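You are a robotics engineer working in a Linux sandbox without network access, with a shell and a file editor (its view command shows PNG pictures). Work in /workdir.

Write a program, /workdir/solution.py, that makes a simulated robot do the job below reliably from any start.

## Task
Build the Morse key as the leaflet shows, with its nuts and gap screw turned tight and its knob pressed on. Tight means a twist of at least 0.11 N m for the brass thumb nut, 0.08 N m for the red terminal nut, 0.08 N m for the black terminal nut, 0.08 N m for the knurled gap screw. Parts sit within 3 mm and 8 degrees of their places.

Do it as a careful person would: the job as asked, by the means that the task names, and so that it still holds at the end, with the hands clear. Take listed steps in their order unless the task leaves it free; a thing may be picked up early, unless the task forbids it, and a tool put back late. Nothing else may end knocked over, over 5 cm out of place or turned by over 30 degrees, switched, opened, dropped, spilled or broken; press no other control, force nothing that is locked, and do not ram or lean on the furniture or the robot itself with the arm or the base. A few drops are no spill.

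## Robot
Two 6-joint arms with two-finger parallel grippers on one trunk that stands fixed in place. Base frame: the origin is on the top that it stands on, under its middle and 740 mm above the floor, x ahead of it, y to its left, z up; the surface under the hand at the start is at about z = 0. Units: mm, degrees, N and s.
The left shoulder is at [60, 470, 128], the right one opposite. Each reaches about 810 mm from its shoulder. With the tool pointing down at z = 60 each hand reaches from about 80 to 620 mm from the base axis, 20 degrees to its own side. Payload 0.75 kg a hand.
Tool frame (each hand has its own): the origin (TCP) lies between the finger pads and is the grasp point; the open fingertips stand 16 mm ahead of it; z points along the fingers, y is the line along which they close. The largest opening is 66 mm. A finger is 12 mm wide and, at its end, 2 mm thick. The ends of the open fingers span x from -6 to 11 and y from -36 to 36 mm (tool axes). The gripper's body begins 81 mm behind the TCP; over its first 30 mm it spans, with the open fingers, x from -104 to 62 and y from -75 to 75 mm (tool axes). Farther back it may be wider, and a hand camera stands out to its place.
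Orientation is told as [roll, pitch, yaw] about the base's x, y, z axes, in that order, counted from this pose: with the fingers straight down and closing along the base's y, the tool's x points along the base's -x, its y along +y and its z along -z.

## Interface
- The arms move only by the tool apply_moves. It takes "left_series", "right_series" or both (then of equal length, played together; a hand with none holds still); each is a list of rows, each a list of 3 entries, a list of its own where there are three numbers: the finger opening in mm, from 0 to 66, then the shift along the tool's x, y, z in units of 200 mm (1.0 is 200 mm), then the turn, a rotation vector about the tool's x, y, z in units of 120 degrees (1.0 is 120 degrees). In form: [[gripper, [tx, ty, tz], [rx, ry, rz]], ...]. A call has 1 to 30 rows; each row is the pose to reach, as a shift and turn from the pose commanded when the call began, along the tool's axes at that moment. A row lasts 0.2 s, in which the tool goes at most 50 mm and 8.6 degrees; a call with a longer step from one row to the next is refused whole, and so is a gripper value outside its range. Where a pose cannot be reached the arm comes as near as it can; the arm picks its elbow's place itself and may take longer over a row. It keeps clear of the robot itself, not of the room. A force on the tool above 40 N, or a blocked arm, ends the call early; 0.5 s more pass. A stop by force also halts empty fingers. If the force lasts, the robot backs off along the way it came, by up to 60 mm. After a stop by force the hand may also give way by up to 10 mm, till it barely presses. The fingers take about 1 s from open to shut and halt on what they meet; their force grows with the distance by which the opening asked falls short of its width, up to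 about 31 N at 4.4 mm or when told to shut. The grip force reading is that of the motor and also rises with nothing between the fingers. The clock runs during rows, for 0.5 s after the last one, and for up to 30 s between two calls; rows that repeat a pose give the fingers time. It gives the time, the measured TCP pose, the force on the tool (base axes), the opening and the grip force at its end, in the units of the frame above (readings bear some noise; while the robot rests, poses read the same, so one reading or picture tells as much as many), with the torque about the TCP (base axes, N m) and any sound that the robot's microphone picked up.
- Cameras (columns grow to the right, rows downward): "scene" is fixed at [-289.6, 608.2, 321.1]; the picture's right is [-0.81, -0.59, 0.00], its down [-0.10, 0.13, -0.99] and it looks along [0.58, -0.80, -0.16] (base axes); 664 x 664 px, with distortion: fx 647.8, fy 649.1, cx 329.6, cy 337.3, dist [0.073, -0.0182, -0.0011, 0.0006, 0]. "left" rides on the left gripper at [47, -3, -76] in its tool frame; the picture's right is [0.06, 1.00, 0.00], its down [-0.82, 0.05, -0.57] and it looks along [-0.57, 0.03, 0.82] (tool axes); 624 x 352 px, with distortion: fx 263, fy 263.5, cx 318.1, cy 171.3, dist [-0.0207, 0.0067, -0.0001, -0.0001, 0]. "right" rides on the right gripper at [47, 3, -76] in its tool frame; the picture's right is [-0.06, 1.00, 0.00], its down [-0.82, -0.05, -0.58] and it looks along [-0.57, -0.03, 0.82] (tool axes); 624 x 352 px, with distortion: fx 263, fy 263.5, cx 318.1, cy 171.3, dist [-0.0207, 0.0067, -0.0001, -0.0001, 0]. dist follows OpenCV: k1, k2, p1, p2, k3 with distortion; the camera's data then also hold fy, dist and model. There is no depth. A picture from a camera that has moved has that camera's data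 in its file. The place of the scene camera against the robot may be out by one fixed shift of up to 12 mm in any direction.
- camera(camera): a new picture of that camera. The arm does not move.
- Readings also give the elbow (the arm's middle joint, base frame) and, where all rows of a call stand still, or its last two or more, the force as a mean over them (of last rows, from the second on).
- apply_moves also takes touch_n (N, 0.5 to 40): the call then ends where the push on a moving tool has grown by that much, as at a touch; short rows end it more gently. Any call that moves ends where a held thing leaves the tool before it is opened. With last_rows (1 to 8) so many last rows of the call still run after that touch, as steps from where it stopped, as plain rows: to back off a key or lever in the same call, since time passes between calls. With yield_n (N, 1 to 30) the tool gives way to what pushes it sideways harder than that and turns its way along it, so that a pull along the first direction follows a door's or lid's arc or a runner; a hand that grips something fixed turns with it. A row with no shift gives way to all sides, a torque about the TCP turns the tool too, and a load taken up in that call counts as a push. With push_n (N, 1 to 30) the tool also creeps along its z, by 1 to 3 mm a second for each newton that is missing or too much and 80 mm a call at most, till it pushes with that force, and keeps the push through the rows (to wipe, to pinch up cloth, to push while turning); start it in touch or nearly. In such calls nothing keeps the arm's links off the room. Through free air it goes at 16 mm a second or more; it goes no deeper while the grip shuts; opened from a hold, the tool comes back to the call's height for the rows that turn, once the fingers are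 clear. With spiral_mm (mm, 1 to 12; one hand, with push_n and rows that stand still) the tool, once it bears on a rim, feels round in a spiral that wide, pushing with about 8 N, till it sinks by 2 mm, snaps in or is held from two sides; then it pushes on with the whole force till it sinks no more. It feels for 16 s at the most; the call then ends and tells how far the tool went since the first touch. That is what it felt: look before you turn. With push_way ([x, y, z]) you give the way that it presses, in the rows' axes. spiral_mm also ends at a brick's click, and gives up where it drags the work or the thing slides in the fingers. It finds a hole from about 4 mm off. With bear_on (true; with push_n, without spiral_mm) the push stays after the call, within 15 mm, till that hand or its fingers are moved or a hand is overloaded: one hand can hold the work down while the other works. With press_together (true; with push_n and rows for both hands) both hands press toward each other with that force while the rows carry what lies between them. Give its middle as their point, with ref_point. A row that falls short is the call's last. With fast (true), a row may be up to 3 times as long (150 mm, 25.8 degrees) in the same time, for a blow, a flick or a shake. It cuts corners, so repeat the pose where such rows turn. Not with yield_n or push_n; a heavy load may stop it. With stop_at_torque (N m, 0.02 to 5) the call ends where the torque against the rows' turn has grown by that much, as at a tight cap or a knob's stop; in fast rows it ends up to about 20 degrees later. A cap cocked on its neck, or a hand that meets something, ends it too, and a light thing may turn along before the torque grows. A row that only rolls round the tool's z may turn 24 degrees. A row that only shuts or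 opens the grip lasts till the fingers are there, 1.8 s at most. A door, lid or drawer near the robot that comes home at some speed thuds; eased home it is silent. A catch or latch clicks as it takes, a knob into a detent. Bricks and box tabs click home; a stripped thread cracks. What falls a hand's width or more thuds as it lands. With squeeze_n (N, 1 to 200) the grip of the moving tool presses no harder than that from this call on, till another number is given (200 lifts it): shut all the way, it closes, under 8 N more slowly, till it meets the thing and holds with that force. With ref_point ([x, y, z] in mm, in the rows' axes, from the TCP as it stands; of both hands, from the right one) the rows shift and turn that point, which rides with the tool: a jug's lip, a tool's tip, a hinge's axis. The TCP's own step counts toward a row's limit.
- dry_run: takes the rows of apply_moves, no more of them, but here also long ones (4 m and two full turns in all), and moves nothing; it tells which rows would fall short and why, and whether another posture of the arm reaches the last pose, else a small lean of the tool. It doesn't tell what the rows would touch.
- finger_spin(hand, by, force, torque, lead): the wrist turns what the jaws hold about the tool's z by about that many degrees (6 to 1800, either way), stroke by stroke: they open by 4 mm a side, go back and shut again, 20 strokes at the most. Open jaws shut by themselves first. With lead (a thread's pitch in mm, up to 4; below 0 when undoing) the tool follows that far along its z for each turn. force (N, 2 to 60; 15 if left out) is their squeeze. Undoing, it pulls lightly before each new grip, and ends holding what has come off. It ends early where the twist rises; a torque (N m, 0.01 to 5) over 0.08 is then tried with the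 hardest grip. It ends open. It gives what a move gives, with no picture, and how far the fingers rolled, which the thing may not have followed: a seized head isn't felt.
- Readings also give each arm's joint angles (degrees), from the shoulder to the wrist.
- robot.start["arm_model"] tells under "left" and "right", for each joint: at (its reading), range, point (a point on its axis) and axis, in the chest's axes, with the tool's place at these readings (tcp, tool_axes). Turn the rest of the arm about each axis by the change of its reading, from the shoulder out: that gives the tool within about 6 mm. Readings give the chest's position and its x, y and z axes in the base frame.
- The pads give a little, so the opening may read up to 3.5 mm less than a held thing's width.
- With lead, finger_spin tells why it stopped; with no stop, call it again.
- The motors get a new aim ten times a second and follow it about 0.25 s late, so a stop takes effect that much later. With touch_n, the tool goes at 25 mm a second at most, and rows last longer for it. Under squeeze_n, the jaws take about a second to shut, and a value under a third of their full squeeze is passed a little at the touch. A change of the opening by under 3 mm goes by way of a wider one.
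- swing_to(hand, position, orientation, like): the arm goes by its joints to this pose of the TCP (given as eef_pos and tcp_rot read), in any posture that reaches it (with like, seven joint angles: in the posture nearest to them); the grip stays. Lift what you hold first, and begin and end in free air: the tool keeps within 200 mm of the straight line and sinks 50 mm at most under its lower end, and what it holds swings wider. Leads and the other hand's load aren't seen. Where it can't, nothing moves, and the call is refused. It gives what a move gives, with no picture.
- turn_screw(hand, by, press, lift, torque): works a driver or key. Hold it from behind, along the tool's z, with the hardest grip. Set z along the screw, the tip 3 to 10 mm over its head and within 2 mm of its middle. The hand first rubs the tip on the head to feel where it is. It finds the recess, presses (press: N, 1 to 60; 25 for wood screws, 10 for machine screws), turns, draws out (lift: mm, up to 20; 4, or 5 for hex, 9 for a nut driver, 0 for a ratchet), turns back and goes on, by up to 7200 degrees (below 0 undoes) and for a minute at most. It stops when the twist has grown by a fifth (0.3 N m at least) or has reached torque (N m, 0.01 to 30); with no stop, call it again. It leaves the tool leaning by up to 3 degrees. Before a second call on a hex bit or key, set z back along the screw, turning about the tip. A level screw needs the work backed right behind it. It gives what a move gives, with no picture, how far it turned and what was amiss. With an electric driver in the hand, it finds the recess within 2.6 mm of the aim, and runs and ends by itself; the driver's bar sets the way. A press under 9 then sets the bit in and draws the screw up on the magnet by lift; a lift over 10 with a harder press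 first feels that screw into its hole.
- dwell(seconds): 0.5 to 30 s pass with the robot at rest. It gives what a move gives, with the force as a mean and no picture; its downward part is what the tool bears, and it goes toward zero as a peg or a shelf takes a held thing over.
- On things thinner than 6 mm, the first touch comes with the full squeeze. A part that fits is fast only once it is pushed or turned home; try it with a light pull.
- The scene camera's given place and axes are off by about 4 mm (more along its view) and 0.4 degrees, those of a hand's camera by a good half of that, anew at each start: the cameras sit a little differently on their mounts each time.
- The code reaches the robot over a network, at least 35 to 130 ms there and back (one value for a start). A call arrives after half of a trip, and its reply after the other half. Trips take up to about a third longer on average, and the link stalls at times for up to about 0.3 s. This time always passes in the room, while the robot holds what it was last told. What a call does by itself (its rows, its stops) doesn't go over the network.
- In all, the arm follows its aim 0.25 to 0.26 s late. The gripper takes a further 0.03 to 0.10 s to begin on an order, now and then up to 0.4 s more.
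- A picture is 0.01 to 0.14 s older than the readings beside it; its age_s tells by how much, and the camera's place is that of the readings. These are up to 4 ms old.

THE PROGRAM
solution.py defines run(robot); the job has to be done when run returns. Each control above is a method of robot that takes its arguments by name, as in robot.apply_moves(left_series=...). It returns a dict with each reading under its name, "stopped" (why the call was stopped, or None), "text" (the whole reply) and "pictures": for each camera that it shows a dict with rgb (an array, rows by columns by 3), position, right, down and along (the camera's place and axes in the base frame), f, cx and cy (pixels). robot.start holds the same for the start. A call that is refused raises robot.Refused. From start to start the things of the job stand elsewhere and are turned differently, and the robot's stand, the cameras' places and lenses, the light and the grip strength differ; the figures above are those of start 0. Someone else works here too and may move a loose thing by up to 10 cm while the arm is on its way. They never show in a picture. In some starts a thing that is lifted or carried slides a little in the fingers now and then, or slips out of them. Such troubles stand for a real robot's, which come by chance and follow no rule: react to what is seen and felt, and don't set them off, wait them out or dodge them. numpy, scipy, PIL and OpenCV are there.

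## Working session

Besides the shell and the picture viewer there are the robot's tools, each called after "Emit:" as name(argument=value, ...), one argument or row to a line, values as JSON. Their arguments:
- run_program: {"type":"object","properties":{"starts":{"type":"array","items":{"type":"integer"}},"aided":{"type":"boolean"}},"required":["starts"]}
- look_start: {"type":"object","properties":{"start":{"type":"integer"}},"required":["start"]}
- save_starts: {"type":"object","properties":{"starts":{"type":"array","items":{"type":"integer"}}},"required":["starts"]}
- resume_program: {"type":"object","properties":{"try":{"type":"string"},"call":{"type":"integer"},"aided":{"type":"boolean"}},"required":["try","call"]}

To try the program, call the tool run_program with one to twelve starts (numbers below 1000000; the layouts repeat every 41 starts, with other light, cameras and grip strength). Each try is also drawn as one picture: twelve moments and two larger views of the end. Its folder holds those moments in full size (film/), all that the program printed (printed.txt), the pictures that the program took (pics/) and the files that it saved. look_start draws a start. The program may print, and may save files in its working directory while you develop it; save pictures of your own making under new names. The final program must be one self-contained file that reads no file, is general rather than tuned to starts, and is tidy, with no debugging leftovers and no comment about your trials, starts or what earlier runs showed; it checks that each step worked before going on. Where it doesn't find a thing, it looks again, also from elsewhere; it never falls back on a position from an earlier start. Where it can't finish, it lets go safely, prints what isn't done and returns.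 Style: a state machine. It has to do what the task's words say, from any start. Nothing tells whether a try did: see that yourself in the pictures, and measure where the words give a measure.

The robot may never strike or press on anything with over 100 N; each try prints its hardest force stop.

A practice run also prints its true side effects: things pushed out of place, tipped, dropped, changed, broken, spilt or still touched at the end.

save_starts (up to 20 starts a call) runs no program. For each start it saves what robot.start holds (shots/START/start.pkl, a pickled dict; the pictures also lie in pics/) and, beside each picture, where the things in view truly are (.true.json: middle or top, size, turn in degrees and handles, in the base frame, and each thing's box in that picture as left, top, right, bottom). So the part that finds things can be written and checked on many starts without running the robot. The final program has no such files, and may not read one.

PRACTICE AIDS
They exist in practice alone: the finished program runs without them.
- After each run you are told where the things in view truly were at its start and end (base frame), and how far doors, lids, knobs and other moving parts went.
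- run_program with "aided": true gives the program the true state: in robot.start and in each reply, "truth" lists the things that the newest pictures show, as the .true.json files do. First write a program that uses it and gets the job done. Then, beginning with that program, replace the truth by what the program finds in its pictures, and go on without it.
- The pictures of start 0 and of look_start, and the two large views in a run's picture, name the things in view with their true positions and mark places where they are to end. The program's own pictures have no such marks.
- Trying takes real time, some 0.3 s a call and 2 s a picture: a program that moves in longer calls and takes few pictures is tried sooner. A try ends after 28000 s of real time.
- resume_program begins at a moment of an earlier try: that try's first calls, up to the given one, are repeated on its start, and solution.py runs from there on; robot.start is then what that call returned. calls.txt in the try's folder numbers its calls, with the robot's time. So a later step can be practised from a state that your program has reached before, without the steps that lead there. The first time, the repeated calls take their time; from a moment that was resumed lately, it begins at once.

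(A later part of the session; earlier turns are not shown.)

```bash
cd /workdir; cat src/70_machine.py
```

```text
# ------------------------------------------------------------------ the state machine

class State(Enum):
    SURVEY = auto()      # sweep the table with both cameras
    CALIBRATE = auto()   # measure the base, and the arms against it
    CHART = auto()       # find the board, the obstacles and the parts in the survey
    SEEK = auto()        # look closely at the likeliest place of the next part
    GRASP = auto()       # take it
    SET_DOWN = auto()    # put it on a free spot: to stand it up, or for the other arm
    INSERT = auto()      # lower it into its place
    PRESS = auto()       # push the knob home
    CHECK = auto()       # see that it is there
    TIGHTEN = auto()     # screw it down
    NEXT = auto()        # go on to the leaflet's next part
    RECOVER = auto()     # get clear after a move that ended early
    FINISH = auto()      # let go, take the hands away and report
    DONE = auto()


class Builder:
    """Each state is a method of the same name that returns the next state."""

    MOST_STATES = 150
    MOST_SURVEYS = 8
    SQUEEZE = 15
    SNUG, TIGHT = 0.08, 0.15

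    def __init__(self, robot):
        self.refused = robot.Refused
        self.rig = Rig(robot)
        self.todo = list(STEPS)
        self.shots, self.base_known = [], False
        self.sightings, self.planner = {}, None
        self.begin_step()

    def begin_step(self):
        self.states = self.surveys = self.setbacks = self.second_thoughts = self.misses = 0
        self.rejected = []
        self.part = self.held = None
        self.fresh = self.placed = self.fastened = False

    @property
    def step(self):
        return self.todo[0]

    def run(self, state=State.SURVEY):
        while state is not State.DONE:
            state = self.advance(state)

    def advance(self, state):
        self.states += 1
        if self.states > self.MOST_STATES or self.surveys > self.MOST_SURVEYS:
            state = State.FINISH
        try:
            return getattr(self, state.name.lower())()
        except (Halted, self.refused) as trouble:
            self.set_back(f"a move ended early ({trouble})")
            return State.RECOVER

    def set_back(self, reason, vary=True):
        print(f"{self.step.kind.name}: {reason}")
        self.setbacks += 1
        if self.planner and vary:
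            self.planner.vary()

    def resume(self):
        """The state that goes on from where the part now is."""
        if self.planner is None or not self.base_known:
            return State.SURVEY
        if self.placed:
            return State.CHECK
        if self.held is None:
            return State.SEEK
        direct = self.planner.worth_seating(self.rig.arm, self.step.kind, self.rig.seat(self.step), self.rig.key, inv(self.held.at))
        return State.INSERT if direct else State.SET_DOWN

    # finding

    def views(self):
        return [self.rig.view(*shot) for shot in self.shots]

    def survey(self):
        lane = LANES[self.surveys % len(LANES)] if self.base_known else LANES[0]
        self.shots = self.rig.sweep(*lane)
        self.surveys += 1
        self.fresh, self.rejected = True, []
        return State.CHART if self.base_known else State.CALIBRATE

    def calibrate(self):
        rig = self.rig
        for _, rough in Grid(*TABLE_AREA).find(self.views(), plate, count=2):
            rough = shifted(rough, UP * (BOARD_TOP - rough[2, 3]))
            first = rig.arm if self.held else rig.nearest(rough[:3, 3])
            others = [] if self.held else [arm for arm in rig.arms if arm is not first]
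            self.base_known = rig.calibrate(first, rough) and all(rig.calibrate(arm, None) for arm in others)
            if self.base_known:
                return State.CHART
            self.set_back("the base isn't where it seemed to be")
        return State.SURVEY

    def chart(self):
        rig, views = self.rig, self.views()
        rig.chart = rig.chart or Chart(views)
        rig.chart.raise_bodies(rig.known() + [(TRUNK, np.eye(4))])
        self.planner = self.planner or Planner(rig.arms, rig.chart)
        kinds = [step.kind for step in self.todo]
        found = {kind: [(score, at) for score, at in rig.chart.find(views, kind, rig.known()) if rig.chart.may_hold(at[:3, 3])]
                 for kind in dict.fromkeys(kinds)}
        self.sightings = share_out(found, {kind: kinds.count(kind) for kind in found})
        self.shots = []
        return self.resume()

    def seek(self):
        rig, kind = self.rig, self.step.kind
        sightings = self.sightings[kind]
        if not sightings or sightings[0][0] < 0.25 - 0.04 * self.surveys:
            return State.SURVEY
        sighting = sightings.pop(0)[1]
        spot = sighting[:3, 3]
        vantage = self.planner.vantage(rig.nearest(spot), spot)
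        if vantage is None or self.is_rejected(spot):
            return State.SEEK
        rig.use(rig.nearest(spot))
        rig.travel(vantage, 66)
        view = rig.look()
        around = Grid(spot - 140 - kind.size[0] / 2, spot + 140 + kind.size[0] / 2).find([view], kind, rig.known())
        self.part = self.recognise(view, [at for _, at in around if norm((at[:3, 3] - spot)[:2]) < 40][:3] + [sighting])
        others = {other: found[0][1] for other, found in self.sightings.items() if found and other is not kind}
        if self.part is not None:
            self.expect_at(self.part.middle)
            self.second_thoughts = 0
            rig.chart.refresh(view, self.part)
            for other, at in others.items():
                if norm((at[:3, 3] - self.part.middle)[:2]) > 12:
                    rig.chart.stamp(other, at)
            return State.GRASP
        self.set_back("not at the place where it was seen", vary=False)
        self.rejected.append(spot[:2])
        moved = [(score, at) for score, at in around
                 if score > 0.35 and rig.chart.may_hold(at[:3, 3]) and not self.is_rejected(at[:3, 3])
                 and all(norm((at - there)[:2, 3]) > 20 for there in others.values())]
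        sightings[:0] = moved[:1]
        return State.SEEK if moved or self.fresh else State.SURVEY

    @property
    def bar(self):
        """The belief that a part must earn. It falls as the search goes on, since the part may be half hidden."""
        return max(2.5 - 1.5 * self.surveys, -5)

    def expect_at(self, place):
        self.sightings[self.step.kind].insert(0, (1.0, level_pose(place)))

    def is_rejected(self, spot):
        return any(norm(spot[:2] - place) < 15 for place in self.rejected)

    def recognise(self, view, sightings):
        """The wanted part, if the view shows it at one of these sightings and no other missing part explains the sight better."""
        kind, known, chart = self.step.kind, self.rig.known(), self.rig.chart
        rivals = {step.kind for step in self.todo if step.kind.stuff == kind.stuff and step.kind.round and kind.round} - {kind}
        found = []
        for sighting in sightings:
            part, merit = identify(view, kind, sighting, chart, known)
            if merit > self.bar and all(identify(view, rival, sighting, chart, known)[1] < merit for rival in rivals):
                found.append((merit, part))
                if merit > 4:
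                    break
        return max(found, key=lambda guess: guess[0])[1] if found else None

    # taking and setting down

    def grasp(self):
        rig, kind = self.rig, self.step.kind
        arm, grip, opening = self.planner.picking(self.part, rig.seat(self.step), rig.key)
        if arm is None:
            self.set_back("no arm can take it there")
            self.rejected.append(self.part.at[:2, 3])
            return State.SEEK
        rig.use(arm)
        hand, views = self.part.at @ grip, []
        rig.travel(arm.over(shifted(hand, 45 * (UP - 0.5 * hand[:3, 2] * [1, 1, 0])), 0), opening)
        for margin in (6, 3):
            if views:
                arm.lower_to(shifted(self.part.at @ grip, 20 * UP))
            views.append(rig.look())
            seen = self.part.seen(views[-1], rig.known())
            self.part = reconsidered(views, seen, rig.chart, rig.known(), margin + 3 * self.second_thoughts)
            if self.part is not seen:
                self.second_thoughts += 1
                arm.rise(50)
                return State.GRASP
            if seen.score < min(-4, self.bar - 4):
                return self.lose_part("it is gone", vary=False)
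        return self.close_on(grip, opening)

    def close_on(self, grip, opening):
        rig, arm, kind = self.rig, self.rig.arm, self.step.kind
        for floor in (0, BOARD_TOP) if self.part.doubt[2, 2] > 0.5 and not kind.stand else ():
            if abs(self.part.bottom - floor) < 3.5:
                self.part = self.part.grounded(floor)
        hand = self.part.at @ grip
        if covers(plate, rig.key, self.part.middle, 0):
            hand = shifted(hand, UP * min(rig.chart.depths(outline_of(hand, kind.width))[0], 3))
        arm.settle(shifted(hand, 3 * UP), PAD, 1.0, 4)
        arm.settle(hand, PAD, 0.8, 4)
        arm.shut(self.SQUEEZE)
        if not -3 < arm.gap - kind.width < 1.6:
            if arm.gap < 2:
                self.rejected.append(self.part.middle[:2])
            arm.open(opening)
            return self.lose_part("the fingers didn't close on it")
        self.held, self.misses = clamped(self.part, arm.hand), 0
        self.held = self.seen_in_hand(rig.look(self.carried()))
        self.sightings[kind].pop(0)
        self.planner.whim *= 0.7
        arm.rise(60)
        return self.resume() if self.holding() else State.RECOVER

    def lose_part(self, reason, vary=True):
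        self.set_back(reason, vary)
        self.fresh = False
        self.rig.arm.rise(60)
        return State.SEEK

    def holding(self):
        return self.held is not None and abs(self.rig.arm.gap - self.held.kind.width) < 4.0

    def carried(self):
        at = self.rig.arm.hand @ self.held.at
        return [(self.held.kind.shape_at(at), at)]

    def seen_in_hand(self, view):
        """The held part in the hand's frame as this view shows it; it may have slid in the fingers."""
        hand = self.rig.arm.hand
        firm, slid = (Part(self.held.kind, hand @ self.held.at, turned_spread(self.held.doubt + more, hand)).seen(view, self.rig.known())
                      for more in (0, spread_of([2.5, 0, 2.5, 0, 6, 0])))
        part = slid if slid.score > max(firm.score, 0) + 4 else firm
        return Part(part.kind, inv(hand) @ part.at, self.held.doubt, part.score) if part.score > 0 else self.held

    def let_go(self, opening):
        self.rig.arm.push(-2)
        self.held = None
        self.rig.arm.open(opening)
        self.rig.arm.rise(50)

    def set_down(self):
        rig, arm, kind = self.rig, self.rig.arm, self.step.kind
        at = self.planner.setting_down(arm, kind, inv(self.held.at))
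        hand = at @ inv(self.held.at)
        rig.travel(shifted(hand, 20 * UP))
        if not self.holding():
            return State.RECOVER
        arm.settle(shifted(hand, 8 * UP), self.held.at[:3, 3], 2.0, 3)
        arm.bear_down(hand, self.held.at[:3, 3], 2.5, 4.0, 2.0)
        self.let_go(kind.width + 17)
        self.expect_at(carry(at, [0, 0, kind.middle]))
        return State.SEEK

    # putting in

    def goal(self, spin, height):
        """The hand's pose that has the held part over its seat, with its underside at this height over the base's foot."""
        seat = self.rig.seat(self.step) @ level_pose((0, 0, height - self.step.seat[2]), spin)
        return seat @ inv(self.held.at)

    def height(self):
        return carry(inv(self.rig.key) @ self.rig.arm.hand, self.held.at[:3, 3])[2]

    def take_aim(self):
        view = self.rig.look(self.carried())
        if self.step.on_lever:
            self.rig.follow_lever(view, self.carried())
        self.held = self.seen_in_hand(view)

    def insert(self):
        rig, arm, step = self.rig, self.rig.arm, self.step
        spin = self.planner.seating(arm, step.kind, rig.seat(step), rig.key, inv(self.held.at))[1]
        rig.travel(self.goal(spin, step.entry + 20))
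        if not self.holding():
            return State.RECOVER
        self.take_aim()
        if rig.key_quality is not None and rig.key_quality < 0.2:
            self.set_back("the base isn't where it was")
            self.base_known = False
            return State.SURVEY
        for _ in range(2):
            miss = offset(arm.hand, self.goal(spin, step.entry + 20))
            if norm(miss[:2]) > 9 or miss[2] > 12 or norm(miss[3:5]) > 3:
                arm.lower_to(self.goal(spin, step.entry + 20))
                self.take_aim()
        arm.settle(self.goal(spin, step.entry + 8), self.held.at[:3, 3], 1.0, 4)
        self.take_aim()
        if not self.slide_on(spin):
            self.set_back("it didn't go in")
            self.misses += 1
            arm.push(-2)
            arm.rise(60)
            return State.INSERT if self.misses < 2 + (not step.kind.steady) and self.held.score > 0 else State.SET_DOWN
        self.placed, self.misses = True, 0
        self.let_go(release_gap(step.kind))
        return State.CHECK

    def slide_on(self, spin):
        """Lower the held part on its pin or into its ring, stirring it where it sticks; tells whether it went in."""
        arm, step, point = self.rig.arm, self.step, self.held.at[:3, 3]
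        depth, home = step.entry - step.slides_to, self.goal(spin, step.slides_to)
        arm.settle(self.goal(spin, step.entry + 3), point, 0.5, 7)
        arm.bear_down(self.goal(spin, step.entry), point, 3.0, 2.0)
        arm.bear_down(home, point, 3.0, 3.0, 1.0)
        for radius in (0.9, 1.5, 2.1, 2.7, 3.4):
            if self.height() > step.slides_to + min(3.0, 0.4 * depth):
                arm.stir(home, point, radius)
                arm.bear_down(home, point, 2.5 + radius / 2, 3.0, 1.0 + radius / 2)
        self.rig.calibration.loosen_key(1.0)
        return self.height() < step.entry - min(4.0, 0.55 * depth) and norm(arm.miss(home, point)[:2]) < 4

    def press(self):
        rig, step = self.rig, self.step
        arm = self.hover(step.slides_to + KNOB_HEIGHT + 25, 66)
        top = self.astride(step.slides_to + KNOB_HEIGHT, THUMB)
        arm.shut(200)
        arm.settle(shifted(top, 10 * UP), THUMB, 1.0, 4)
        arm.settle(shifted(top, 4 * UP), THUMB, 0.7, 5)
        arm.heard.clear()
        arm.bear_down(shifted(top, -8 * UP), THUMB, 3.0, 3.0)
        for force in range(6, 25, 2):
            if arm.has_heard("snap") or norm(arm.miss(top, THUMB)[:2]) > 7:
                break
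            arm.push(force)
        arm.push(0)
        arm.rise(45)
        arm.open(66)
        self.fastened = arm.has_heard("snap") and not arm.has_heard("pop")
        if not self.fastened:
            self.set_back("it didn't snap on")
        return State.CHECK

    def seen_seated(self):
        """The part as a new look shows it near its seat, and its offset from where it should now be."""
        rig, step = self.rig, self.step
        view = rig.look()
        rig.follow_lever(view)
        expected = shifted(rig.seat(step), UP * (0 if self.fastened else step.slides_to - step.seat[2]))
        doubt = spread_of([1.5, 1.5, 2, 3, 3, 0.1 if step.kind.round else 2])
        near, far = (Part(step.kind, expected, scale * doubt).seen(view, rig.known()) for scale in (1, 9))
        part = far if far.score > max(near.score, 2) + 6 and far.quality > 1.4 * near.quality + 0.05 else near
        if step.kind is stud:
            part = reconsidered([view], part, rig.chart, rig.known(), 3)
        return part, offset(expected, part.at)

    def check(self):
        rig, step = self.rig, self.step
        self.part, miss = self.seen_seated()
        for aside in (70, -70):
            if self.part.score < 2:
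                self.hover(step.entry + 60, 66, aside)
                self.part, miss = self.seen_seated()
        absent = self.part.score < 2
        if self.fastened:
            if step.spin_tips and not absent and miss[2] > 3.2 and self.setbacks < 3:
                self.set_back("it isn't all the way down")
                self.fastened = False
                return State.TIGHTEN
        elif step.spin_tips and not absent and norm(miss[:2]) < 6 and self.part.tilt < 25:
            return State.TIGHTEN
        elif absent or norm(miss[:2]) > 4 or miss[2] > max(3.5, 0.6 * (step.entry - step.slides_to)) or self.part.tilt > 14:
            self.set_back("it didn't stay in its place")
            self.placed = self.fresh = False
            self.expect_at(self.part.middle)
            return State.SEEK if absent else State.GRASP
        elif step.slides_to > step.seat[2]:
            return State.PRESS
        rig.built[step] = inv(rig.key) @ (self.part.at if step.kind is lever else rig.seat(step))
        return State.NEXT

    # screwing down

    def astride(self, height, point=TIP, yaw=None):
        """The upright hand with a point of it on the seat's axis, at this height over the base's foot."""
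        axes = hand_axes(heading(-self.rig.arm.hand[:3, 0]) if yaw is None else yaw)
        return pose(self.rig.seat(self.step)[:3, 3] + UP * (height - self.step.seat[2]) - axes @ point, axes)

    def hover(self, height, opening, aside=0):
        """Bring the nearer hand over the seat, facing the base, and measure where it is."""
        rig = self.rig
        place = rig.seat(self.step)[:3, 3]
        arm = rig.use(rig.nearest(place))
        rig.travel(arm.over(self.astride(height, yaw=heading(rig.key[:3, 3] - place) + aside), 0), opening)
        view = rig.look()
        if self.step.on_lever:
            rig.follow_lever(view)
        return arm

    def tighten(self):
        step, opening = self.step, release_gap(self.step.kind)
        arm = self.hover(step.spin_tips + 40, opening)
        snug = False
        for _ in range(14):
            arm.roll(-30 if snug else -150)
            too_high = -arm.miss(self.astride(step.spin_tips), TIP)[2]
            if too_high < -3:
                arm.rise(25)
            if not -3 <= too_high < 12:
                arm.lower_to(self.astride(step.spin_tips + 14))
                arm.settle(self.astride(step.spin_tips + 3), TIP, 1.0, 4)
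            arm.settle(self.astride(step.spin_tips), TIP, 0.7, 5)
            arm.shut(200)
            if abs(arm.gap - step.kind.width) > 4:
                self.set_back("it isn't between the fingers")
                self.misses += 1
                break
            self.fastened = snug and arm.roll(30, 3.0, stop_at_torque=self.TIGHT)
            if self.fastened:
                break
            snug = arm.roll(150, stop_at_torque=self.SNUG)
            arm.open(opening)
        self.rig.calibration.loosen_key(1.5)
        arm.open(opening)
        arm.rise(50)
        if self.misses > 2:
            self.placed, self.fresh, self.misses = False, False, 0
            self.expect_at(self.part.middle)
        return self.resume()

    # going on and giving up

    def next(self):
        print(f"{self.todo.pop(0).kind.name}: done")
        self.rig.chart.raise_bodies(self.rig.known() + [(TRUNK, np.eye(4))])
        self.planner.whim = 0.0
        self.begin_step()
        return State.SEEK if self.todo else State.FINISH

    def recover(self):
        arm = self.rig.arm
        if self.held is not None:
            arm.shut(self.SQUEEZE)
            if not self.holding():
                self.set_back("it has left the fingers")
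                self.held, self.fresh = None, False
                self.expect_at(np.append(arm.hand[:2, 3], BOARD_TOP))
        if self.held is None and arm.opening == 0:
            arm.open(release_gap(self.step.kind))
        arm.rise(60)
        for other in self.rig.arms:
            if other.adrift:
                other.resync()
        return self.resume()

    def finish(self):
        try:
            if self.holding():
                self.set_down()
            elif self.rig.arm.opening == 0:
                self.rig.arm.open(45)
            for arm in sorted(self.rig.arms, key=lambda arm: arm is not self.rig.arm):
                self.rig.park(arm)
        except (Halted, self.refused) as trouble:
            print(f"The hands couldn't be taken away: {trouble}")
        print("Not done: " + ", ".join(step.kind.name for step in self.todo) if self.todo else "The Morse key is built.")
        return State.DONE


def run(robot):
    Builder(robot).run()
```

```bash
cd /workdir; cat src/00_head.py src/10_geom.py src/25_models.py src/27_kinds.py src/38_rest.py
```

```text
"""Build the Morse key of the leaflet with two soft arms and their hand cameras."""

from dataclasses import dataclass
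from enum import Enum, auto
from functools import cached_property, lru_cache

import cv2
import numpy as np
from scipy.optimize import lsq_linear
from scipy.spatial import ConvexHull
from scipy.spatial.transform import Rotation


# ------------------------------------------------------------------ geometry

DOWN = np.diag([-1.0, 1.0, -1.0])
UP = np.array([0.0, 0.0, 1.0])


def turn(vector):
    """The rotation matrix of a rotation vector in degrees."""
    return cv2.Rodrigues(np.radians(np.array(vector, float)))[0]


def turn_vector(matrix):
    return Rotation.from_matrix(matrix[:3, :3]).as_rotvec(degrees=True)


def pose(place=(0, 0, 0), axes=None):
    frame = np.eye(4)
    frame[:3, 3] = place
    if axes is not None:
        frame[:3, :3] = axes
    return frame


def level_pose(place, yaw=0.0):
    return pose(place, turn([0, 0, yaw]))


def hand_axes(yaw, pitch=0.0):
    """Tool axes with the fingers down; a negative pitch points them away from the camera's side."""
    return turn([0, 0, yaw]) @ turn([0, pitch, 0]) @ DOWN


def inv(frame):
    return pose(-frame[:3, :3].T @ frame[:3, 3], frame[:3, :3].T)


def carry(frame, points):
    return np.asarray(points, float) @ frame[:3, :3].T + frame[:3, 3]


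def unit(vector):
    vector = np.asarray(vector, float)
    return vector / np.maximum(np.linalg.norm(vector, axis=-1, keepdims=True), 1e-9)


def norm(vector):
    return float(np.linalg.norm(vector))


def wrap(angle, period=360.0):
    return (angle + period / 2) % period - period / 2


def heading(vector):
    return float(np.degrees(np.arctan2(vector[1], vector[0])))


def angle_between(a, b):
    return float(np.degrees(np.arccos(np.clip(unit(a) @ unit(b), -1, 1))))


def swing(a, b):
    """The smallest rotation that takes direction a to direction b."""
    axis = np.cross(a, b)
    if norm(axis) < 1e-9:
        axis = np.cross(a, [0.6, 0.8, 0.0])
    return turn(unit(axis) * angle_between(a, b))


def offset(a, b):
    """The shift (mm) and turn (degrees) from pose a to pose b, in the axes both are given in."""
    return np.concatenate([b[:3, 3] - a[:3, 3], turn_vector(b[:3, :3] @ a[:3, :3].T)])


def nudged(frame, change):
    return pose(frame[:3, 3] + change[:3], turn(change[3:]) @ frame[:3, :3])


def shifted(frame, shift):
    return pose(frame[:3, 3] + shift, frame[:3, :3])


def between(a, b, share):
    return nudged(a, offset(a, b) * share)


def spread_of(sigmas, axes=np.eye(3)):
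    """The covariance of a pose whose three shifts and three turns are uncertain along the given axes."""
    return turned_spread(np.diag(np.square(np.array(sigmas, float))), axes)


def turned_spread(spread, axes):
    both = np.kron(np.eye(2), axes[:3, :3])
    return both @ spread @ both.T


def finger_pair(gap):
    """Both fingers in the tool's frame: the two wedges that end in the tips, and all that they hide."""
    def level(xs, ys, z, side):
        return [(x, side * (y + gap / 2), z) for x in xs for y in ys]

    wedges, roots = [], []
    for side in (-1, 1):
        knee = level((-16.4, 17.9), (3.9, 15.0), -26, side)
        wedges.append(Solid(level((-1.5, 8.3), (-0.2, 1.75), 15.6, side) + knee, FINGER, False))
        roots.append(Solid(knee + level((-20.8, 20.7), (4.5, 19), -38, side), FINGER, False))
        roots.append(Solid(level((-19.8, 19.7), (4.5, 18), -35, side) + level((-22.8, 25.2), (5, 21), -43, side)
                           + level((-26.8, 27.2), (6, 22), -62, side), FINGER, False))
    return Shape(*wedges), Shape(*roots)


def base_shape():
    """The key's base; x runs from the terminals to the contact ring, z up from the board."""
    solids = [block((-100, 100), (-46, 46), (2.9, 22), BLACK, 3.7, 3.5),
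              rod(10.5, 22, 23.7, RED, (-84, -32), creases=False),
              rod(4.8, 22, 28.7, BRASS, (-52, 0), sides=16),
              post(3.0, 22, 30.7, BRASS, (24, 0)),
              turned([(9.75, 22), (9.75, 25.9), (8.75, 26.9)], BRASS, (56, 0), creases=False)]
    for side in (-1, 1):
        solids += [block((-28, -4), sorted((9 * side, 36.9 * side)), (22, 47.4), BRASS),
                   post(2.35, 47.4, 67, BRASS, (-16, 28 * side)),
                   rod(6.95, 23.7, 27.5, BRASS, (-84, 32 * side), sides=6, axes=turn([0, 0, 30])),
                   post(2.5, 27.5, 39.8, BRASS, (-84, 32 * side))]
    return Shape(*solids)


BOARD_TOP, BOARD_RIM = 9.0, 4.0
TRUNK = Shape(rod(52, 0, 55, BLACK), rod(38, 0, 100, BLACK), rod(28, 0, 500, BLACK))
BASE = base_shape()
PLATE = BASE.solids[0]
SPRING = Shape(rod(6.25, 0, 13.6, BLUE, creases=False))
STUD = Shape(rod(6.5, 0, 11, MIRROR, creases=False), rod(2.5, 11, 13, STEEL, sides=12, creases=False),
             mark(6.5, 11, STEEL), mark(6.5, 0, STEEL))
LEVER = Shape(block((-73, 72.7), (-6.1, 6.1), (0, 10), BRASS, 3.5),
              block((-31.6, -20.4), (-8.2, 8.2), (0, 10.02), BRASS, creases=False),
              rod(2.5, -17.4, 17.4, STEEL, (-26, 0, 9), sides=12, axes=turn([90, 0, 0]), creases=False),
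              block((-28.3, -23.7), (-8.2, 8.2), (10, 10.1), STEEL, creases=False),
              post(3.0, 10, 26.2, STEEL, (61, 0)), mark(2.8, 10, at=(-62, 0)))
BRIDGE = Shape(block((-38, 38), (-12, 12), (0, 6.5), BRASS, 5), mark(2.9, 6.5, at=(28, 0)), mark(2.9, 6.5, at=(-28, 0)))
THUMB_NUT = Shape(rod(7.1, 0, 3.5, MIRROR, creases=False), rod(9.3, 3.5, 13.5, MIRROR, creases=False),
                  mark(9.3, 13.5, BRASS), mark(3.2, 13.55), mark(9.3, 3.5, BRASS), mark(7.1, 0, BRASS), mark(3.2, -0.05))
GAP_SCREW = Shape(rod(2.5, 0, 18, MIRROR, sides=12, creases=False), rod(4, 18, 21, MIRROR, sides=12, creases=False),
                  rod(8.7, 21, 31.8, MIRROR, creases=False), mark(8.7, 31.8, STEEL), mark(8.7, 21, STEEL))
DISC = Shape(rod(22, 0, 3.8, BLACK, sides=36, creases=False))
KNOB = Shape(rod(8.8, 0, 15.3, BLACK, creases=False),
             turned([(13.5, 15.3), (14.5, 20.8), (14.5, 21.9), (12, 25.5), (3, 28)], BLACK, creases=False))
KNOB_HEIGHT = KNOB.points[:, 2].max()
BLACK_NUT, RED_NUT = (Shape(turned([(8.95, 0), (8.95, 12.4), (7.4, 16.8)], stuff, creases=False), mark(3.0, 0))
                      for stuff in (BLACK, RED))


@dataclass(frozen=True, eq=False)
class Kind:
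    """What is known of a sort of part. Its frame has z up from its underside, and x along it if it is long."""

    name: str
    shape: Shape
    stuff: int
    size: tuple             # length and width of the patch that it shows from above
    level: float            # height of that patch over its underside
    middle: float = 0.0     # height of the middle of its widest piece
    tips: float = 0.0       # height of the fingertips when it is held upright
    width: float = 0.0      # the opening that holds it
    tilts: tuple = (0,)     # the tilts at which it can rest
    steady: float = 0.0     # a tilt from which it falls back upright
    stand: float = 0.0      # height of the supports on which it is laid out
    period: int = 15        # the turn after which it looks the same

    @property
    def round(self):
        return self.size[0] == self.size[1]

    @cached_property
    def lying(self):
        """Its shape when it lies: steel then shows by its edges alone, and polished brass in its own colour."""
        steel = self.stuff == STEEL
        return Shape(*(Solid(solid.points, MIRROR if steel else self.stuff if solid.stuff == MIRROR else solid.stuff, steel)
                       for solid in self.shape.solids if solid.stuff == HOLE or np.ptp(solid.points[:, 2]) > 1))

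    def shape_at(self, at):
        return self.lying if abs(at[2, 2]) < 0.6 else self.shape


spring = Kind("coil spring", SPRING, BLUE, (12, 12), 9, 6.8, 4.5, 12.1, (0, 90), 16)
stud = Kind("contact stud", STUD, STEEL, (13, 13), 11, 6.0, 5.8, 12.2, (0, 90, 180), 20)
lever = Kind("lever", LEVER, BRASS, (146, 13), 7, 5.0, 0.5, 11.6, stand=10, period=360)
bridge = Kind("bridge", BRIDGE, BRASS, (76, 24), 4, 3.3, 0.5, 23.3, stand=9, period=180)
thumb_nut = Kind("brass thumb nut", THUMB_NUT, BRASS, (19, 19), 12, 8.5, 4.5, 17.8, (0, 90, 180), 18)
gap_screw = Kind("gap screw", GAP_SCREW, STEEL, (17, 17), 30, 26.3, 22.5, 16.5, (0, 73, 90, 180))
disc = Kind("finger disc", DISC, BLACK, (44, 44), 2, 1.9, -1.5, 43.2, stand=10)
knob = Kind("knob", KNOB, BLACK, (28, 28), 19, 20.0, 14.0, 27.5, (0, 74, 175), 10)
black_nut = Kind("black terminal nut", BLACK_NUT, BLACK, (18, 18), 11, 7.5, 4.5, 16.8, (0, 90, 180), 20)
red_nut = Kind("red terminal nut", RED_NUT, RED, (18, 18), 11, 7.5, 4.5, 16.8, (0, 90, 180), 20)
plate = Kind("base", BASE, BLACK, (200, 92), 22, period=360)


@dataclass(frozen=True, eq=False)
class Step:
    """One part of the leaflet. Places and heights are in the frame of the key's base."""

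    kind: Kind
    seat: tuple             # where its underside ends
    entry: float            # the height at which it meets its pin, ring or slot
    slides_to: float        # the height to which it slides before it is turned or pressed
    yaw: float = 0.0
    spin_tips: float = 0.0  # for a threaded part, the height of the fingertips while they turn it
    on_lever: bool = False


STEPS = (Step(spring, (24, 0, 22), 30.7, 22),
         Step(stud, (56, 0, 22.5), 26.9, 22.5),
         Step(lever, (10, 0, 36), 42, 36),
         Step(bridge, (-16, 0, 47.4), 67, 47.4, yaw=90),
         Step(thumb_nut, (-16, -28, 54), 67, 59, spin_tips=59.5),
         Step(thumb_nut, (-16, 28, 54), 67, 59, spin_tips=59.5),
         Step(gap_screw, (-52, 0, 28.5), 45.7, 34.4, spin_tips=53, on_lever=True),
         Step(disc, (71, 0, 45.7), 62, 45.7, on_lever=True),
         Step(knob, (71, 0, 49.5), 62, 51, on_lever=True),
         Step(black_nut, (-84, 32, 27.5), 39.8, 32.3, spin_tips=32),
         Step(red_nut, (-84, -32, 27.5), 39.8, 32.3, spin_tips=32))


# ------------------------------------------------------------------ loose parts

@dataclass
class Part:
    """A loose part with its pose and the covariance of that."""

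    kind: Kind
    at: np.ndarray
    doubt: np.ndarray
    score: float = 0.0      # how much of its outline the last view bore out, against how much it didn't
    quality: float = 0.0    # the share of its outline that the last view bore out

    @property
    def body(self):
        return self.kind.shape_at(self.at), self.at

    @property
    def tilt(self):
        return angle_between(self.at[:3, 2], UP)

    @property
    def middle(self):
        return carry(self.at, [0, 0, self.kind.middle])

    @property
    def bottom(self):
        return carry(self.at, self.kind.shape.points)[:, 2].min()

    def seen(self, view, known):
        """The part as this view corrects it."""
        fit = view.fit(*self.body, self.doubt + spread_of([0.5, 0.5, 0.4, 0.1, 0.1, 0.1]), known)
        return Part(self.kind, fit.place, fit.doubt, fit.score, fit.quality)

    def grounded(self, floor):
        """The part, given that it rests on this floor."""
        gain = self.doubt[2] / (self.doubt[2, 2] + 1)
        return Part(self.kind, nudged(self.at, gain * (floor - self.bottom)), self.doubt - np.outer(gain, self.doubt[2]), self.score)


def resting(kind, tilt, yaw, floor, view, spot):
    """The pose of a part at rest on that floor, with its top leaning toward that yaw, that the view shows on that spot."""
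    at = pose(axes=turn([0, 0, yaw]) @ turn([0, tilt, 0]))
    at[2, 3] = floor - carry(at, kind.shape.points)[:, 2].min()
    middle = carry(at, [0, 0, kind.level if tilt < 45 else kind.middle if tilt < 135 else kind.level / 3])
    return shifted(at, view.at_height(spot, middle[2]) - middle)


def floor_under(view, kind, spot, chart, key):
    """The height of what a part that is seen on this spot rests on, and the doubt in that."""
    top = key[2, 3] + PLATE.points[:, 2].max()
    if kind.round and covers(plate, key, view.at_height(spot, top + kind.level), -4):
        return top, 2
    inside = chart.inside[chart.cells(spot)]
    if abs(inside) < 7:
        return BOARD_TOP / 2 + 0.8 * kind.stand, 4
    return BOARD_TOP * (inside > 0) + 0.8 * kind.stand, 4 if kind.stand else 1


def guesses(view, kind, sighting, chart, known):
    """For each tilt at which such a part can rest, the pose that best explains a sighting. The key's base is the first known thing."""
    spot = sighting[:3, 3]
    floor, unsure = floor_under(view, kind, spot, chart, known[0][1])
    for tilt in kind.tilts:
        lying = 0 < tilt < 135
        yaws = range(0, 360, 30) if lying else [0] if kind.round else heading(sighting[:3, 0]) + np.arange(0, kind.period, 180)
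        shift, turning = (2, 12 if lying else 0.1) if kind.round else (4, 4)
        doubt = spread_of([shift, shift, unsure, 1, 1, turning])
        yield max((Part(kind, resting(kind, tilt, yaw, floor, view, spot), doubt).seen(view, known) for yaw in yaws), key=lambda part: part.score)


def leanings(view, kind, sighting, known):
    """Poses in which a flat part may have come down: propped on something, or on top of the key."""
    if kind.round:
        turns = [(0, 0, 0)] + [(0, tilt, yaw) for tilt in (35, 65) for yaw in range(0, 360, 45)]
    else:
        turns = [(roll, pitch, heading(sighting[:3, 0]) + end) for end in range(0, kind.period, 180)
                 for roll, pitch in ((0, 0), (40, 0), (-40, 0), (85, 0), (0, 15), (0, -15))]
    for axes in Rotation.from_euler("xyz", turns, degrees=True).as_matrix():
        for height in (18, 50):
            at = pose(view.at_height(sighting[:3, 3], height) - kind.middle * axes[:, 2], axes)
            part = Part(kind, at, spread_of([5, 5, 10, 12, 12, 0.1 if kind.round else 6])).seen(view, known)
            if part.bottom > -4:
                yield part


def roughness(view, middle):
    """How much a small level patch about this point differs from a smooth shading."""
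    places = np.mgrid[-4:4:21j, -4:4:21j].reshape(2, -1).T
    places = places[np.linalg.norm(places, axis=1) < 4]
    shade = view.shade(middle + np.pad(places, ((0, 0), (0, 1)))[None])[0]
    smooth = np.column_stack([np.ones(len(places)), places, places ** 2, places.prod(axis=1)])
    return np.percentile(np.abs(shade - smooth @ np.linalg.lstsq(smooth, shade, rcond=None)[0]), 96)


def flank(view, part):
    """For the side of a lying steel part: how much of it shows foreign colours, and how streaked it is along its axis."""
    axis, radius = part.at[:3, 2], part.kind.size[0] / 2
    across = unit(np.cross(axis, view.camera[:3, 3] - part.middle))
    angles, lengths = np.meshgrid(np.radians(np.linspace(-45, 45, 15)), np.linspace(-3.5, 3, 9))
    side = part.middle + np.dstack([radius * np.sin(angles), radius * np.cos(angles), lengths]) @ [across, np.cross(across, axis), axis]
    foreign = view.sample(view.picture.shows[..., [GREEN, BLACK, BRASS, RED, WOOD, BLUE]].sum(axis=2), side)
    shade = view.shade(side)
    return foreign.mean(), shade.mean(axis=0).std() - shade.std(axis=0).mean()


def belief(view, part):
    """How well a view bears out the way in which a part rests. Most parts stand upright; a stud is smooth only underneath."""
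    against = 2 * (part.tilt > 45)
    if part.kind.stuff == STEEL and 45 < part.tilt < 135:
        foreign, streaks = flank(view, part)
        against += 30 * max(foreign - 0.6, 0) + np.clip(200 * (0.05 - streaks), 0, 14) * (part.kind is stud)
    if part.kind is stud:
        rough = roughness(view, part.middle + 5.5 * UP) - 0.07 * (130 / norm(part.middle - view.camera[:3, 3])) ** 2
        against += np.clip(300 * (rough if part.tilt > 135 else -rough), 0, 12)
    return part.score - against


def identify(view, kind, sighting, chart, known):
    """The way of resting that best explains a sighting as a part of this kind, and the belief in it."""
    return max(((part, belief(view, part)) for part in guesses(view, kind, sighting, chart, known)), key=lambda guess: guess[1])


def reconsidered(views, part, chart, known, margin):
    """The part as it is, or in another way of resting if near views bear that out better by this margin."""
    def weighed(guess):
        total = 0.0
        for view in views:
            guess = guess.seen(view, known)
            total += belief(view, guess)
        return guess, total

    if not part.kind.round:
        return part
    top = carry(part.at, [0, 0, part.kind.level if part.tilt < 45 else part.kind.middle])
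    rivals = [weighed(guess) for guess in guesses(views[-1], part.kind, pose(top), chart, known)
              if angle_between(guess.at[:3, 2], part.at[:3, 2]) > 45]
    return max([(part, max(weighed(part)[1] + margin, len(views)))] + rivals, key=lambda guess: guess[1])[0]


def clamped(part, hand):
    """A part in the frame of the hand that has shut on it: the fingers centre it and line it up with their pads."""
    at = inv(hand) @ part.at
    middle = carry(at, [0, 0, part.kind.middle]) * [1, 0, 1]
    along = 2 if part.kind.round else 0
    axes = swing(at[:3, along], at[:3, along] * [1, 0, 1]) @ at[:3, :3]
    doubt = turned_spread(part.doubt, inv(hand)) * np.outer(*[[1, 0, 1, 0, 0, 0]] * 2)
    return Part(part.kind, pose(middle - part.kind.middle * axes[:, 2], axes), doubt + spread_of([0.3, 0.2, 0.3, 0.5, 1.5, 0.3]))
```

```bash
cd /workdir; cat src/45_arm.py src/50_plan.py
```

```text
# ------------------------------------------------------------------ arms

def read_tool(reply, side):
    axes = Rotation.from_euler("xyz", reply[side + "_tcp_rot"], degrees=True).as_matrix() @ DOWN
    return pose(reply[side + "_eef_pos"], axes)


def read_camera(shot):
    axes = Rotation.from_matrix(np.array([shot["right"], shot["down"], shot["along"]]).T).as_matrix()
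    return pose(shot["position"], axes)


class Halted(Exception):
    """A move ended before its last row."""


class Arm:
    """Moves one hand to true poses. Each joint trails its aim by an amount that depends on the way it last went."""

    STIFFNESS = 4.6                                 # N m for one degree between a joint and its aim
    SLACK = np.array([0, 1.4, 0.6, 0, 0, 0])        # degrees that an aim goes back before a sinking joint rises

    def __init__(self, robot, side, calibration):
        self.robot, self.side, self.calibration = robot, side, calibration
        self.chain = calibration.chains[side]
        self.angles = self.chain.solve(read_tool(robot.start, side))
        self.aim = self.angles.copy()
        self.lag = np.zeros(6)
        self.adrift = False
        self.opening = 66.0
        self.balance = np.ones(3)
        self.heard, self.drags = [], []
        self.note(robot.start)

    @property
    def hand(self):
        return self.calibration.hand(self.side, self.angles)

    @property
    def lead(self):
        """How far the aim lies below the tool."""
        return self.chain.tool(self.angles)[2, 3] - self.chain.tool(self.aim)[2, 3]

    @property
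    def pressing(self):
        """How hard the hand bears down on something: the upward force beyond the friction of a free descent."""
        return self.reply[self.side + "_ft_force"][2] - (np.median(self.drags) if self.drags else 0)

    def note(self, reply):
        angles = self.chain.solve(read_tool(reply, self.side))
        self.calibration.fade(self.side, np.abs(angles - self.angles).sum())
        self.angles, self.reply, self.gap = angles, reply, reply[self.side + "_finger_gap"]
        self.heard += [line for line in reply.get("text", "").splitlines() if "heard" in line]
        return reply

    def has_heard(self, sound):
        return any(sound in line for line in self.heard)

    def snap(self):
        return self.robot.camera(camera=self.side)["pictures"][self.side]

    def play(self, aims, rests=0, **options):
        """Send joint aims as rows; those of the wrist are kept off its stops."""
        low, high = (self.chain.limits + np.outer([-90, -90, -90, 1, 1, 1], [1, -1])).T
        aims = list(np.clip(list(aims) + [aims[-1]] * rests, low, high))
        for first in range(0, len(aims), 28):
            start = self.chain.tool(self.aim)
            tools = [self.chain.tool(aim) for aim in aims[first:first + 28]]
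            rows = [[self.opening, (step[:3, 3] / 200).tolist(), (turn_vector(step) / 120).tolist()]
                    for step in inv(start) @ np.array(tools)]
            reply = self.note(self.robot.apply_moves(**{self.side + "_series": rows}, **options))
            if reply["stopped"] or "out of reach" in reply["text"]:
                line = [between(a, b, share) for a, b in zip([start] + tools, tools) for share in np.linspace(0, 1, 21)]
                got = read_tool(reply, self.side)
                on_line = "row's line" in reply["text"]
                self.aim = self.chain.solve(min(line, key=lambda tool: norm(offset(tool, got))) if on_line else got)
                self.adrift = True
                raise Halted(reply["stopped"] or "out of reach")
            self.aim = aims[first:first + 28][-1].copy()

    def path(self, hands):
        """Joint aims along straight lines through true poses."""
        aims = [self.aim]
        for hand in hands:
            aims += self.chain.line(aims[-1], self.calibration.angles(self.side, hand), 45.0)
        return aims

    def move(self, *hands):
        self.play(self.path(hands)[1:], rests=1)

    def lower_to(self, *hands):
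        """Arrive with shoulder and elbow both sinking, so that they follow a further descent at once."""
        aims, goal = self.path(hands[:-1]), self.calibration.angles(self.side, hands[-1])
        aims += self.chain.line(aims[-1], goal + [0, -2.5, -2.5, 0, 5, 0], 45.0)
        self.play(aims[1:] + self.chain.line(aims[-1], goal, 12.0), rests=1)
        self.drags.append(self.reply[self.side + "_ft_force"][2])

    def over(self, hand, height):
        """The pose raised to that height, and drawn in or pushed out as far as the arm's joints ask for."""
        hand = shifted(hand, UP * max(0.0, height - hand[2, 3]))
        inward = unit((self.chain.shoulder - hand[:3, 3]) * [1, 1, 0])
        for _ in range(60):
            _, shoulder, elbow = self.calibration.angles(self.side, hand)[:3]
            if elbow > 30 and shoulder > Chain.RECLINE:
                break
            hand = shifted(hand, inward * (4 if shoulder > Chain.RECLINE else -4))
        return hand

    def rise(self, by):
        """Go straight up, as far as the arm's length allows."""
        hand = shifted(self.calibration.hand(self.side, self.aim), UP * by)
        if self.calibration.angles(self.side, hand)[2] < 20:
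            hand = self.over(hand, 0)
        aims = self.chain.line(self.aim, self.calibration.angles(self.side, hand), 12.0)
        self.play([aim - self.SLACK for aim in [self.aim] + aims], rests=1)
        if self.adrift:
            self.resync()

    def miss(self, hand, point):
        """The way from a point of the hand to where it would be if the hand had this pose."""
        return carry(hand, point) - carry(self.hand, point)

    def slopes(self, point):
        """How a point of the hand moves and the hand turns for one degree of each joint."""
        slopes = self.chain.slopes(self.angles)
        slopes[:3] += np.cross(np.radians(slopes[3:].T), self.hand[:3, :3] @ point).T
        return slopes

    def by_wrist(self, point, change):
        """The turn of the three light wrist joints that shifts a point sideways and yaws the hand as in this change."""
        return np.concatenate([np.zeros(3), np.linalg.solve(self.slopes(point)[np.ix_([0, 1, 5], [3, 4, 5])], change[[0, 1, 5]])])

    def step(self, change):
        self.play(self.chain.line(self.aim, self.aim + change, 5.0))

    def trim(self, hand, point, sink):
        """Sink by so much and bring a point of the hand over its goal. Shoulder and elbow stick if they turn back, so they don't."""
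        turning = offset(self.hand, hand)[3:]
        turning[:2] *= 1 - 1.2 / max(norm(turning[:2]), 1.2)
        wanted = np.concatenate([0.9 * self.miss(hand, point)[:2], [-sink], 0.9 * turning])
        weights, least = np.array([1, 1, 1, 0.3, 0.3, 1]), [-np.inf, 0, 0, -np.inf, -np.inf, -np.inf]
        self.step(lsq_linear(self.slopes(point) * weights[:, None], wanted * weights, (least, np.inf), "bvls").x)

    def settle(self, hand, point, within, tries):
        """Come down on a pose from above, till the point is within that distance of its goal, seen from above."""
        for _ in range(tries):
            miss = self.miss(hand, point)
            sink = max(0.0, -0.75 * miss[2] - 0.2) if self.pressing < 3.5 else 0.0
            if norm(miss[:2]) < within and sink < 0.6:
                break
            self.trim(hand, point, sink)
        self.lag = self.aim - self.angles

    def centring(self, hand, point, play=0.0):
        """The turn of the wrist that brings a point of the hand to within that play of its goal, seen from above."""
        aside = self.miss(hand, point) * [1, 1, 0]
        return 0.8 * self.by_wrist(point, np.concatenate([unit(aside) * max(0.0, norm(aside) - play), offset(self.hand, hand)[3:]]))

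    def bear_down(self, hand, point, force, stride, play=0.0):
        """Sink till the point is a little below its goal or presses with that force; within the play it follows what guides it."""
        farthest = self.lead + 16
        for _ in range(20):
            left = 2.0 - self.miss(hand, point)[2]
            if left < 0.5 or self.pressing > force or self.lead > farthest:
                return
            self.step(self.centring(hand, point, play) + np.linalg.solve(self.slopes(point), [0, 0, -min(stride, left + 1), 0, 0, 0]))

    def push(self, force):
        """Aim at where the hand has come to, and so far beyond that it bears straight down with this force."""
        levers = np.degrees(self.chain.slopes(self.angles)[2]) / 1000
        self.play(self.chain.line(self.aim, self.angles + self.lag - force * levers / self.STIFFNESS, 12.0))

    def stir(self, hand, point, radius):
        """Take a point of the hand once round a level circle about its goal."""
        middle = self.aim + self.centring(hand, point, 0.5)
        ways = [np.array([np.cos(angle), np.sin(angle), 0, 0, 0, 0]) for angle in np.radians(range(0, 361, 45))]
        self.play([middle + self.by_wrist(point, radius * way) for way in ways] + [middle])

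    def roll(self, to, stride=23.0, **options):
        """Turn the wrist to this angle; tells whether a stop on torque ended that."""
        posture, count = self.aim[:5], int(abs(to - self.aim[5]) / stride) + 1
        try:
            self.play([np.append(posture, angle) for angle in np.linspace(self.aim[5], to, count + 1)[1:]], **options)
        except Halted as halt:
            if "torque" not in str(halt):
                raise
            self.play([np.append(posture, self.aim[5])])
            return True
        return False

    def resync(self):
        """After a stop the commanded pose is known only roughly: set it anew, in free air."""
        tool = self.chain.tool(self.aim)
        turns = Rotation.from_matrix(tool[:3, :3] @ DOWN).as_euler("xyz", degrees=True)
        self.note(self.robot.swing_to(hand=self.side, position=tool[:3, 3].tolist(), orientation=turns.tolist(),
                                      like=self.reply[self.side + "_joint angles"]))
        self.adrift = False

    def open(self, opening):
        self.opening = float(min(opening, 66))
        self.play([self.aim])

    def shut(self, squeeze):
        self.opening = 0.0
        self.play([self.aim], rests=2, squeeze_n=squeeze)


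# ------------------------------------------------------------------ planning

TIP = np.array([0.0, 0.0, 15.6])
PAD = np.array([3.0, 0.0, 12.0])
THUMB = np.array([3.4, 0.0, 15.6])


@lru_cache(maxsize=None)
def hand_points(gap):
    """Points on the fingers and on the gripper's body in the tool's frame, and the clearance that each should keep."""
    levels = np.array([15.6, 11, 6, 0, -8, -16, -26, -42, -60])
    sections = [np.interp(levels, [-60, -26, 15.6], widths) for widths in ([-27, -16.4, -2], [27, 17.9, 9], [6, 3.9, 0], [22, 15, 2])]
    points = [(x, side * (y + gap / 2), z) for z, back, front, inner, outer in zip(levels, *sections)
              for x in np.linspace(back, front, 4) for y in (inner, outer) for side in (-1, 1)]
    points += [(x, y, -81) for x in (-30, 0, 30, 60) for y in range(-75, 76, 25)]
    points += [(x, y, z) for x, z in ((66, -64), (40, -64), (-60, -100), (-85, -100), (-104, -100)) for y in (-25, 0, 25)]
    points += [(50 * np.cos(a), 50 * np.sin(a), z) for a in np.radians(range(0, 360, 45)) for z in (-160, -220)]
    points = np.array(points, float)
    return points, np.outer(0.5 + 0.1 * (TIP[2] - points[:, 2]), UP)


def outline_of(hand, gap):
    """The points of a hand at this pose, each lowered by its clearance."""
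    points, clearance = hand_points(round(gap))
    return carry(hand, points) - clearance


def lean_of(hand):
    return angle_between(hand[:3, 2], -UP)


def grip_on(kind, spin, pitch):
    """The pose of the hand in the frame of a part that it holds; the fingers close across the part's axis."""
    axes = hand_axes(spin, pitch)
    return pose(UP * (kind.tips + TIP[2] - PAD[2] if abs(pitch) < 45 else kind.middle) - axes @ PAD, axes)


def release_gap(kind):
    return kind.width + 13


class Planner:
    """Chooses arms and poses by their cost: lean, stretch, and nearness to other things."""

    def __init__(self, arms, chart):
        self.arms, self.chart = arms, chart
        self.chance, self.whim = np.random.default_rng(0), 0.0
        self.direct_limit = 20.0

    def vary(self):
        """After a failure, let other ways have their turn."""
        self.whim = min(self.whim + 0.8, 3.0)

    def strain(self, arm, hand, gap, crowded=False):
        """The cost of a pose of the hand and of the way down to it."""
        lean = lean_of(hand)
        if lean > 58:
            return np.inf
        angles = arm.calibration.angles(arm.side, hand)
        elbow, wrist, _, tool = arm.chain.forward(angles)
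        room = min(arm.chain.room(angles), arm.chain.room(arm.chain.solve(shifted(tool, 35 * UP))) + 3)
        if room < 0:
            return np.inf
        points, off_trunk = outline_of(hand, gap), np.linalg.norm(np.linspace(elbow, wrist, 5)[:, :2], axis=1).min()
        cost = (lean / 30) ** 2 + (max(0, 10 - room) / 8) ** 2 + 0.3 * arm.chain.wobble(angles) + (max(0, 135 - off_trunk) / 8) ** 2
        cost += self.chart.depths(points).clip(0, 25) @ [0.8, 0.15, 0.03] + (2.5 * self.chart.crowding(points) if crowded else 0)
        return cost + self.whim * self.chance.random()

    def vantage(self, arm, spot):
        """A pose from which the hand's camera has a good view of a spot."""
        radial = heading(spot - arm.chain.shoulder)
        options = []
        for aside in (0, -35, 35, -70, 70):
            for pitch in range(0, -41, -8):
                back = (20 + 95 * np.tan(np.radians(-pitch))) * turn([0, 0, radial + aside])[:, 0]
                hand = pose(spot + 110 * UP - back, hand_axes(radial + aside, pitch))
                options.append((self.strain(arm, hand, 66) + (aside / 50) ** 2, hand))
        cost, hand = min(options, key=lambda option: option[0])
        return hand if cost < 20 else None

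    def seating(self, arm, kind, seat, key, grip):
        """The cost and the turn of the seat with which the arm best puts in a part that it holds by this grip."""
        options = []
        for spin in range(0, 360, kind.period):
            hand = seat @ level_pose((0, 0, 0), spin) @ grip
            facing = (key[:2, 3] - seat[:2, 3]) @ hand[:2, 0] / 100
            options.append((self.strain(arm, hand, release_gap(kind)) + 0.5 * facing, spin))
        cost, spin = min(options)
        return cost + (lean_of(grip) / 22) ** 2, spin

    @staticmethod
    def restings(kind, grip):
        """Ways to let go of a part on a level floor at the origin, as (cost, its pose); laying it down costs more."""
        tilts = [(0.7 * share ** 2, share * kind.steady) for share in (0, 0.5, 1)]
        tilts += [(10 + (more / 15) ** 2, tilt + more) for tilt in kind.tilts[1:2] for more in (0, 12, 22)]
        for cost, tilt in tilts:
            for side in (-1, 1):
                at = pose(axes=turn(side * tilt * unit(grip[:3, 1] * [1, 1, 0])))
                at[2, 3] = -carry(at, kind.shape.points)[:, 2].min()
                if lean_of(at @ grip) < 56:
                    yield cost + (2.5 if kind.steady else 9), at

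    def resting_cost(self, kind, grip):
        return min((cost + (lean_of(at @ grip) / 30) ** 2 + max(0, -outline_of(at @ grip, release_gap(kind))[:, 2].min())
                    for cost, at in self.restings(kind, grip)), default=np.inf)

    def picking(self, part, seat, key):
        """The arm, the grip and the opening that bring a part toward its seat at the least cost."""
        kind, spins = part.kind, range(0, 360, min(part.kind.period, 180))
        least = min(self.seating(arm, kind, seat, key, grip_on(kind, 0, pitch))[0] for arm in self.arms for pitch in (0, -12, -24))
        best = (np.inf, None, None, None)
        for pitch in sorted(range(-180, 180, 6), key=lambda pitch: abs(abs(pitch) - part.tilt)):
            grips = [grip for grip in (grip_on(kind, spin, pitch) for spin in spins) if lean_of(part.at @ grip) < 46]
            for arm in self.arms if grips else ():
                later = min(least, 20) + self.resting_cost(kind, grips[0])
                direct = self.seating(arm, kind, seat, key, grips[0])[0] if kind.round else 0
                for grip in grips:
                    onward = min(later, direct if kind.round else self.seating(arm, kind, seat, key, grip)[0])
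                    for margin, penalty in ((17, 0), (10, 0.6)):
                        if onward + penalty + (lean_of(part.at @ grip) / 30) ** 2 < best[0]:
                            cost = onward + penalty + self.strain(arm, part.at @ grip, kind.width + margin, crowded=True)
                            best = min(best, (cost, arm, grip, kind.width + margin), key=lambda plan: plan[0])
        self.direct_limit = min(least, 20)
        return best[1:]

    def worth_seating(self, arm, kind, seat, key, grip):
        """Whether a held part is better put in at once than set down and taken anew."""
        return self.seating(arm, kind, seat, key, grip)[0] < self.direct_limit + self.resting_cost(kind, grip) + 1

    def free_spots(self, count=6):
        """Level, bare places that both arms reach, as (cost, place)."""
        chart = self.chart
        cost = 6 * morphed(np.maximum(chart.clutter, chart.reliefs[0] > chart.floor), cv2.MORPH_DILATE, 34)
        cost += 6 * (np.abs(chart.inside) < 26) + 0.5 * (chart.inside < 0) + ((170 - np.linalg.norm(chart.places, axis=2)).clip(0) / 25) ** 2
        for arm in self.arms:
            cost += ((np.linalg.norm(chart.places - arm.chain.shoulder[:2], axis=2) - 520).clip(0) / 35) ** 2
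        for _ in range(count):
            cell = np.unravel_index(cost.argmin(), cost.shape)
            yield float(cost[cell]), np.append(chart.places[cell], chart.floor[cell])
            cost[np.linalg.norm(chart.places - chart.places[cell], axis=2) < 35] = np.inf

    def setting_down(self, arm, kind, grip):
        """The pose at which a held part is best let go."""
        restings = list(self.restings(kind, grip)) or [(0, inv(grip) @ pose(axes=DOWN))]
        options = [(far + cost, level_pose(spot, yaw) @ at) for far, spot in self.free_spots() for cost, at in restings for yaw in range(0, 360, 30)]
        return min(options, key=lambda option: option[0] + self.strain(arm, option[1] @ grip, kind.width + 17, crowded=True))[1]
```

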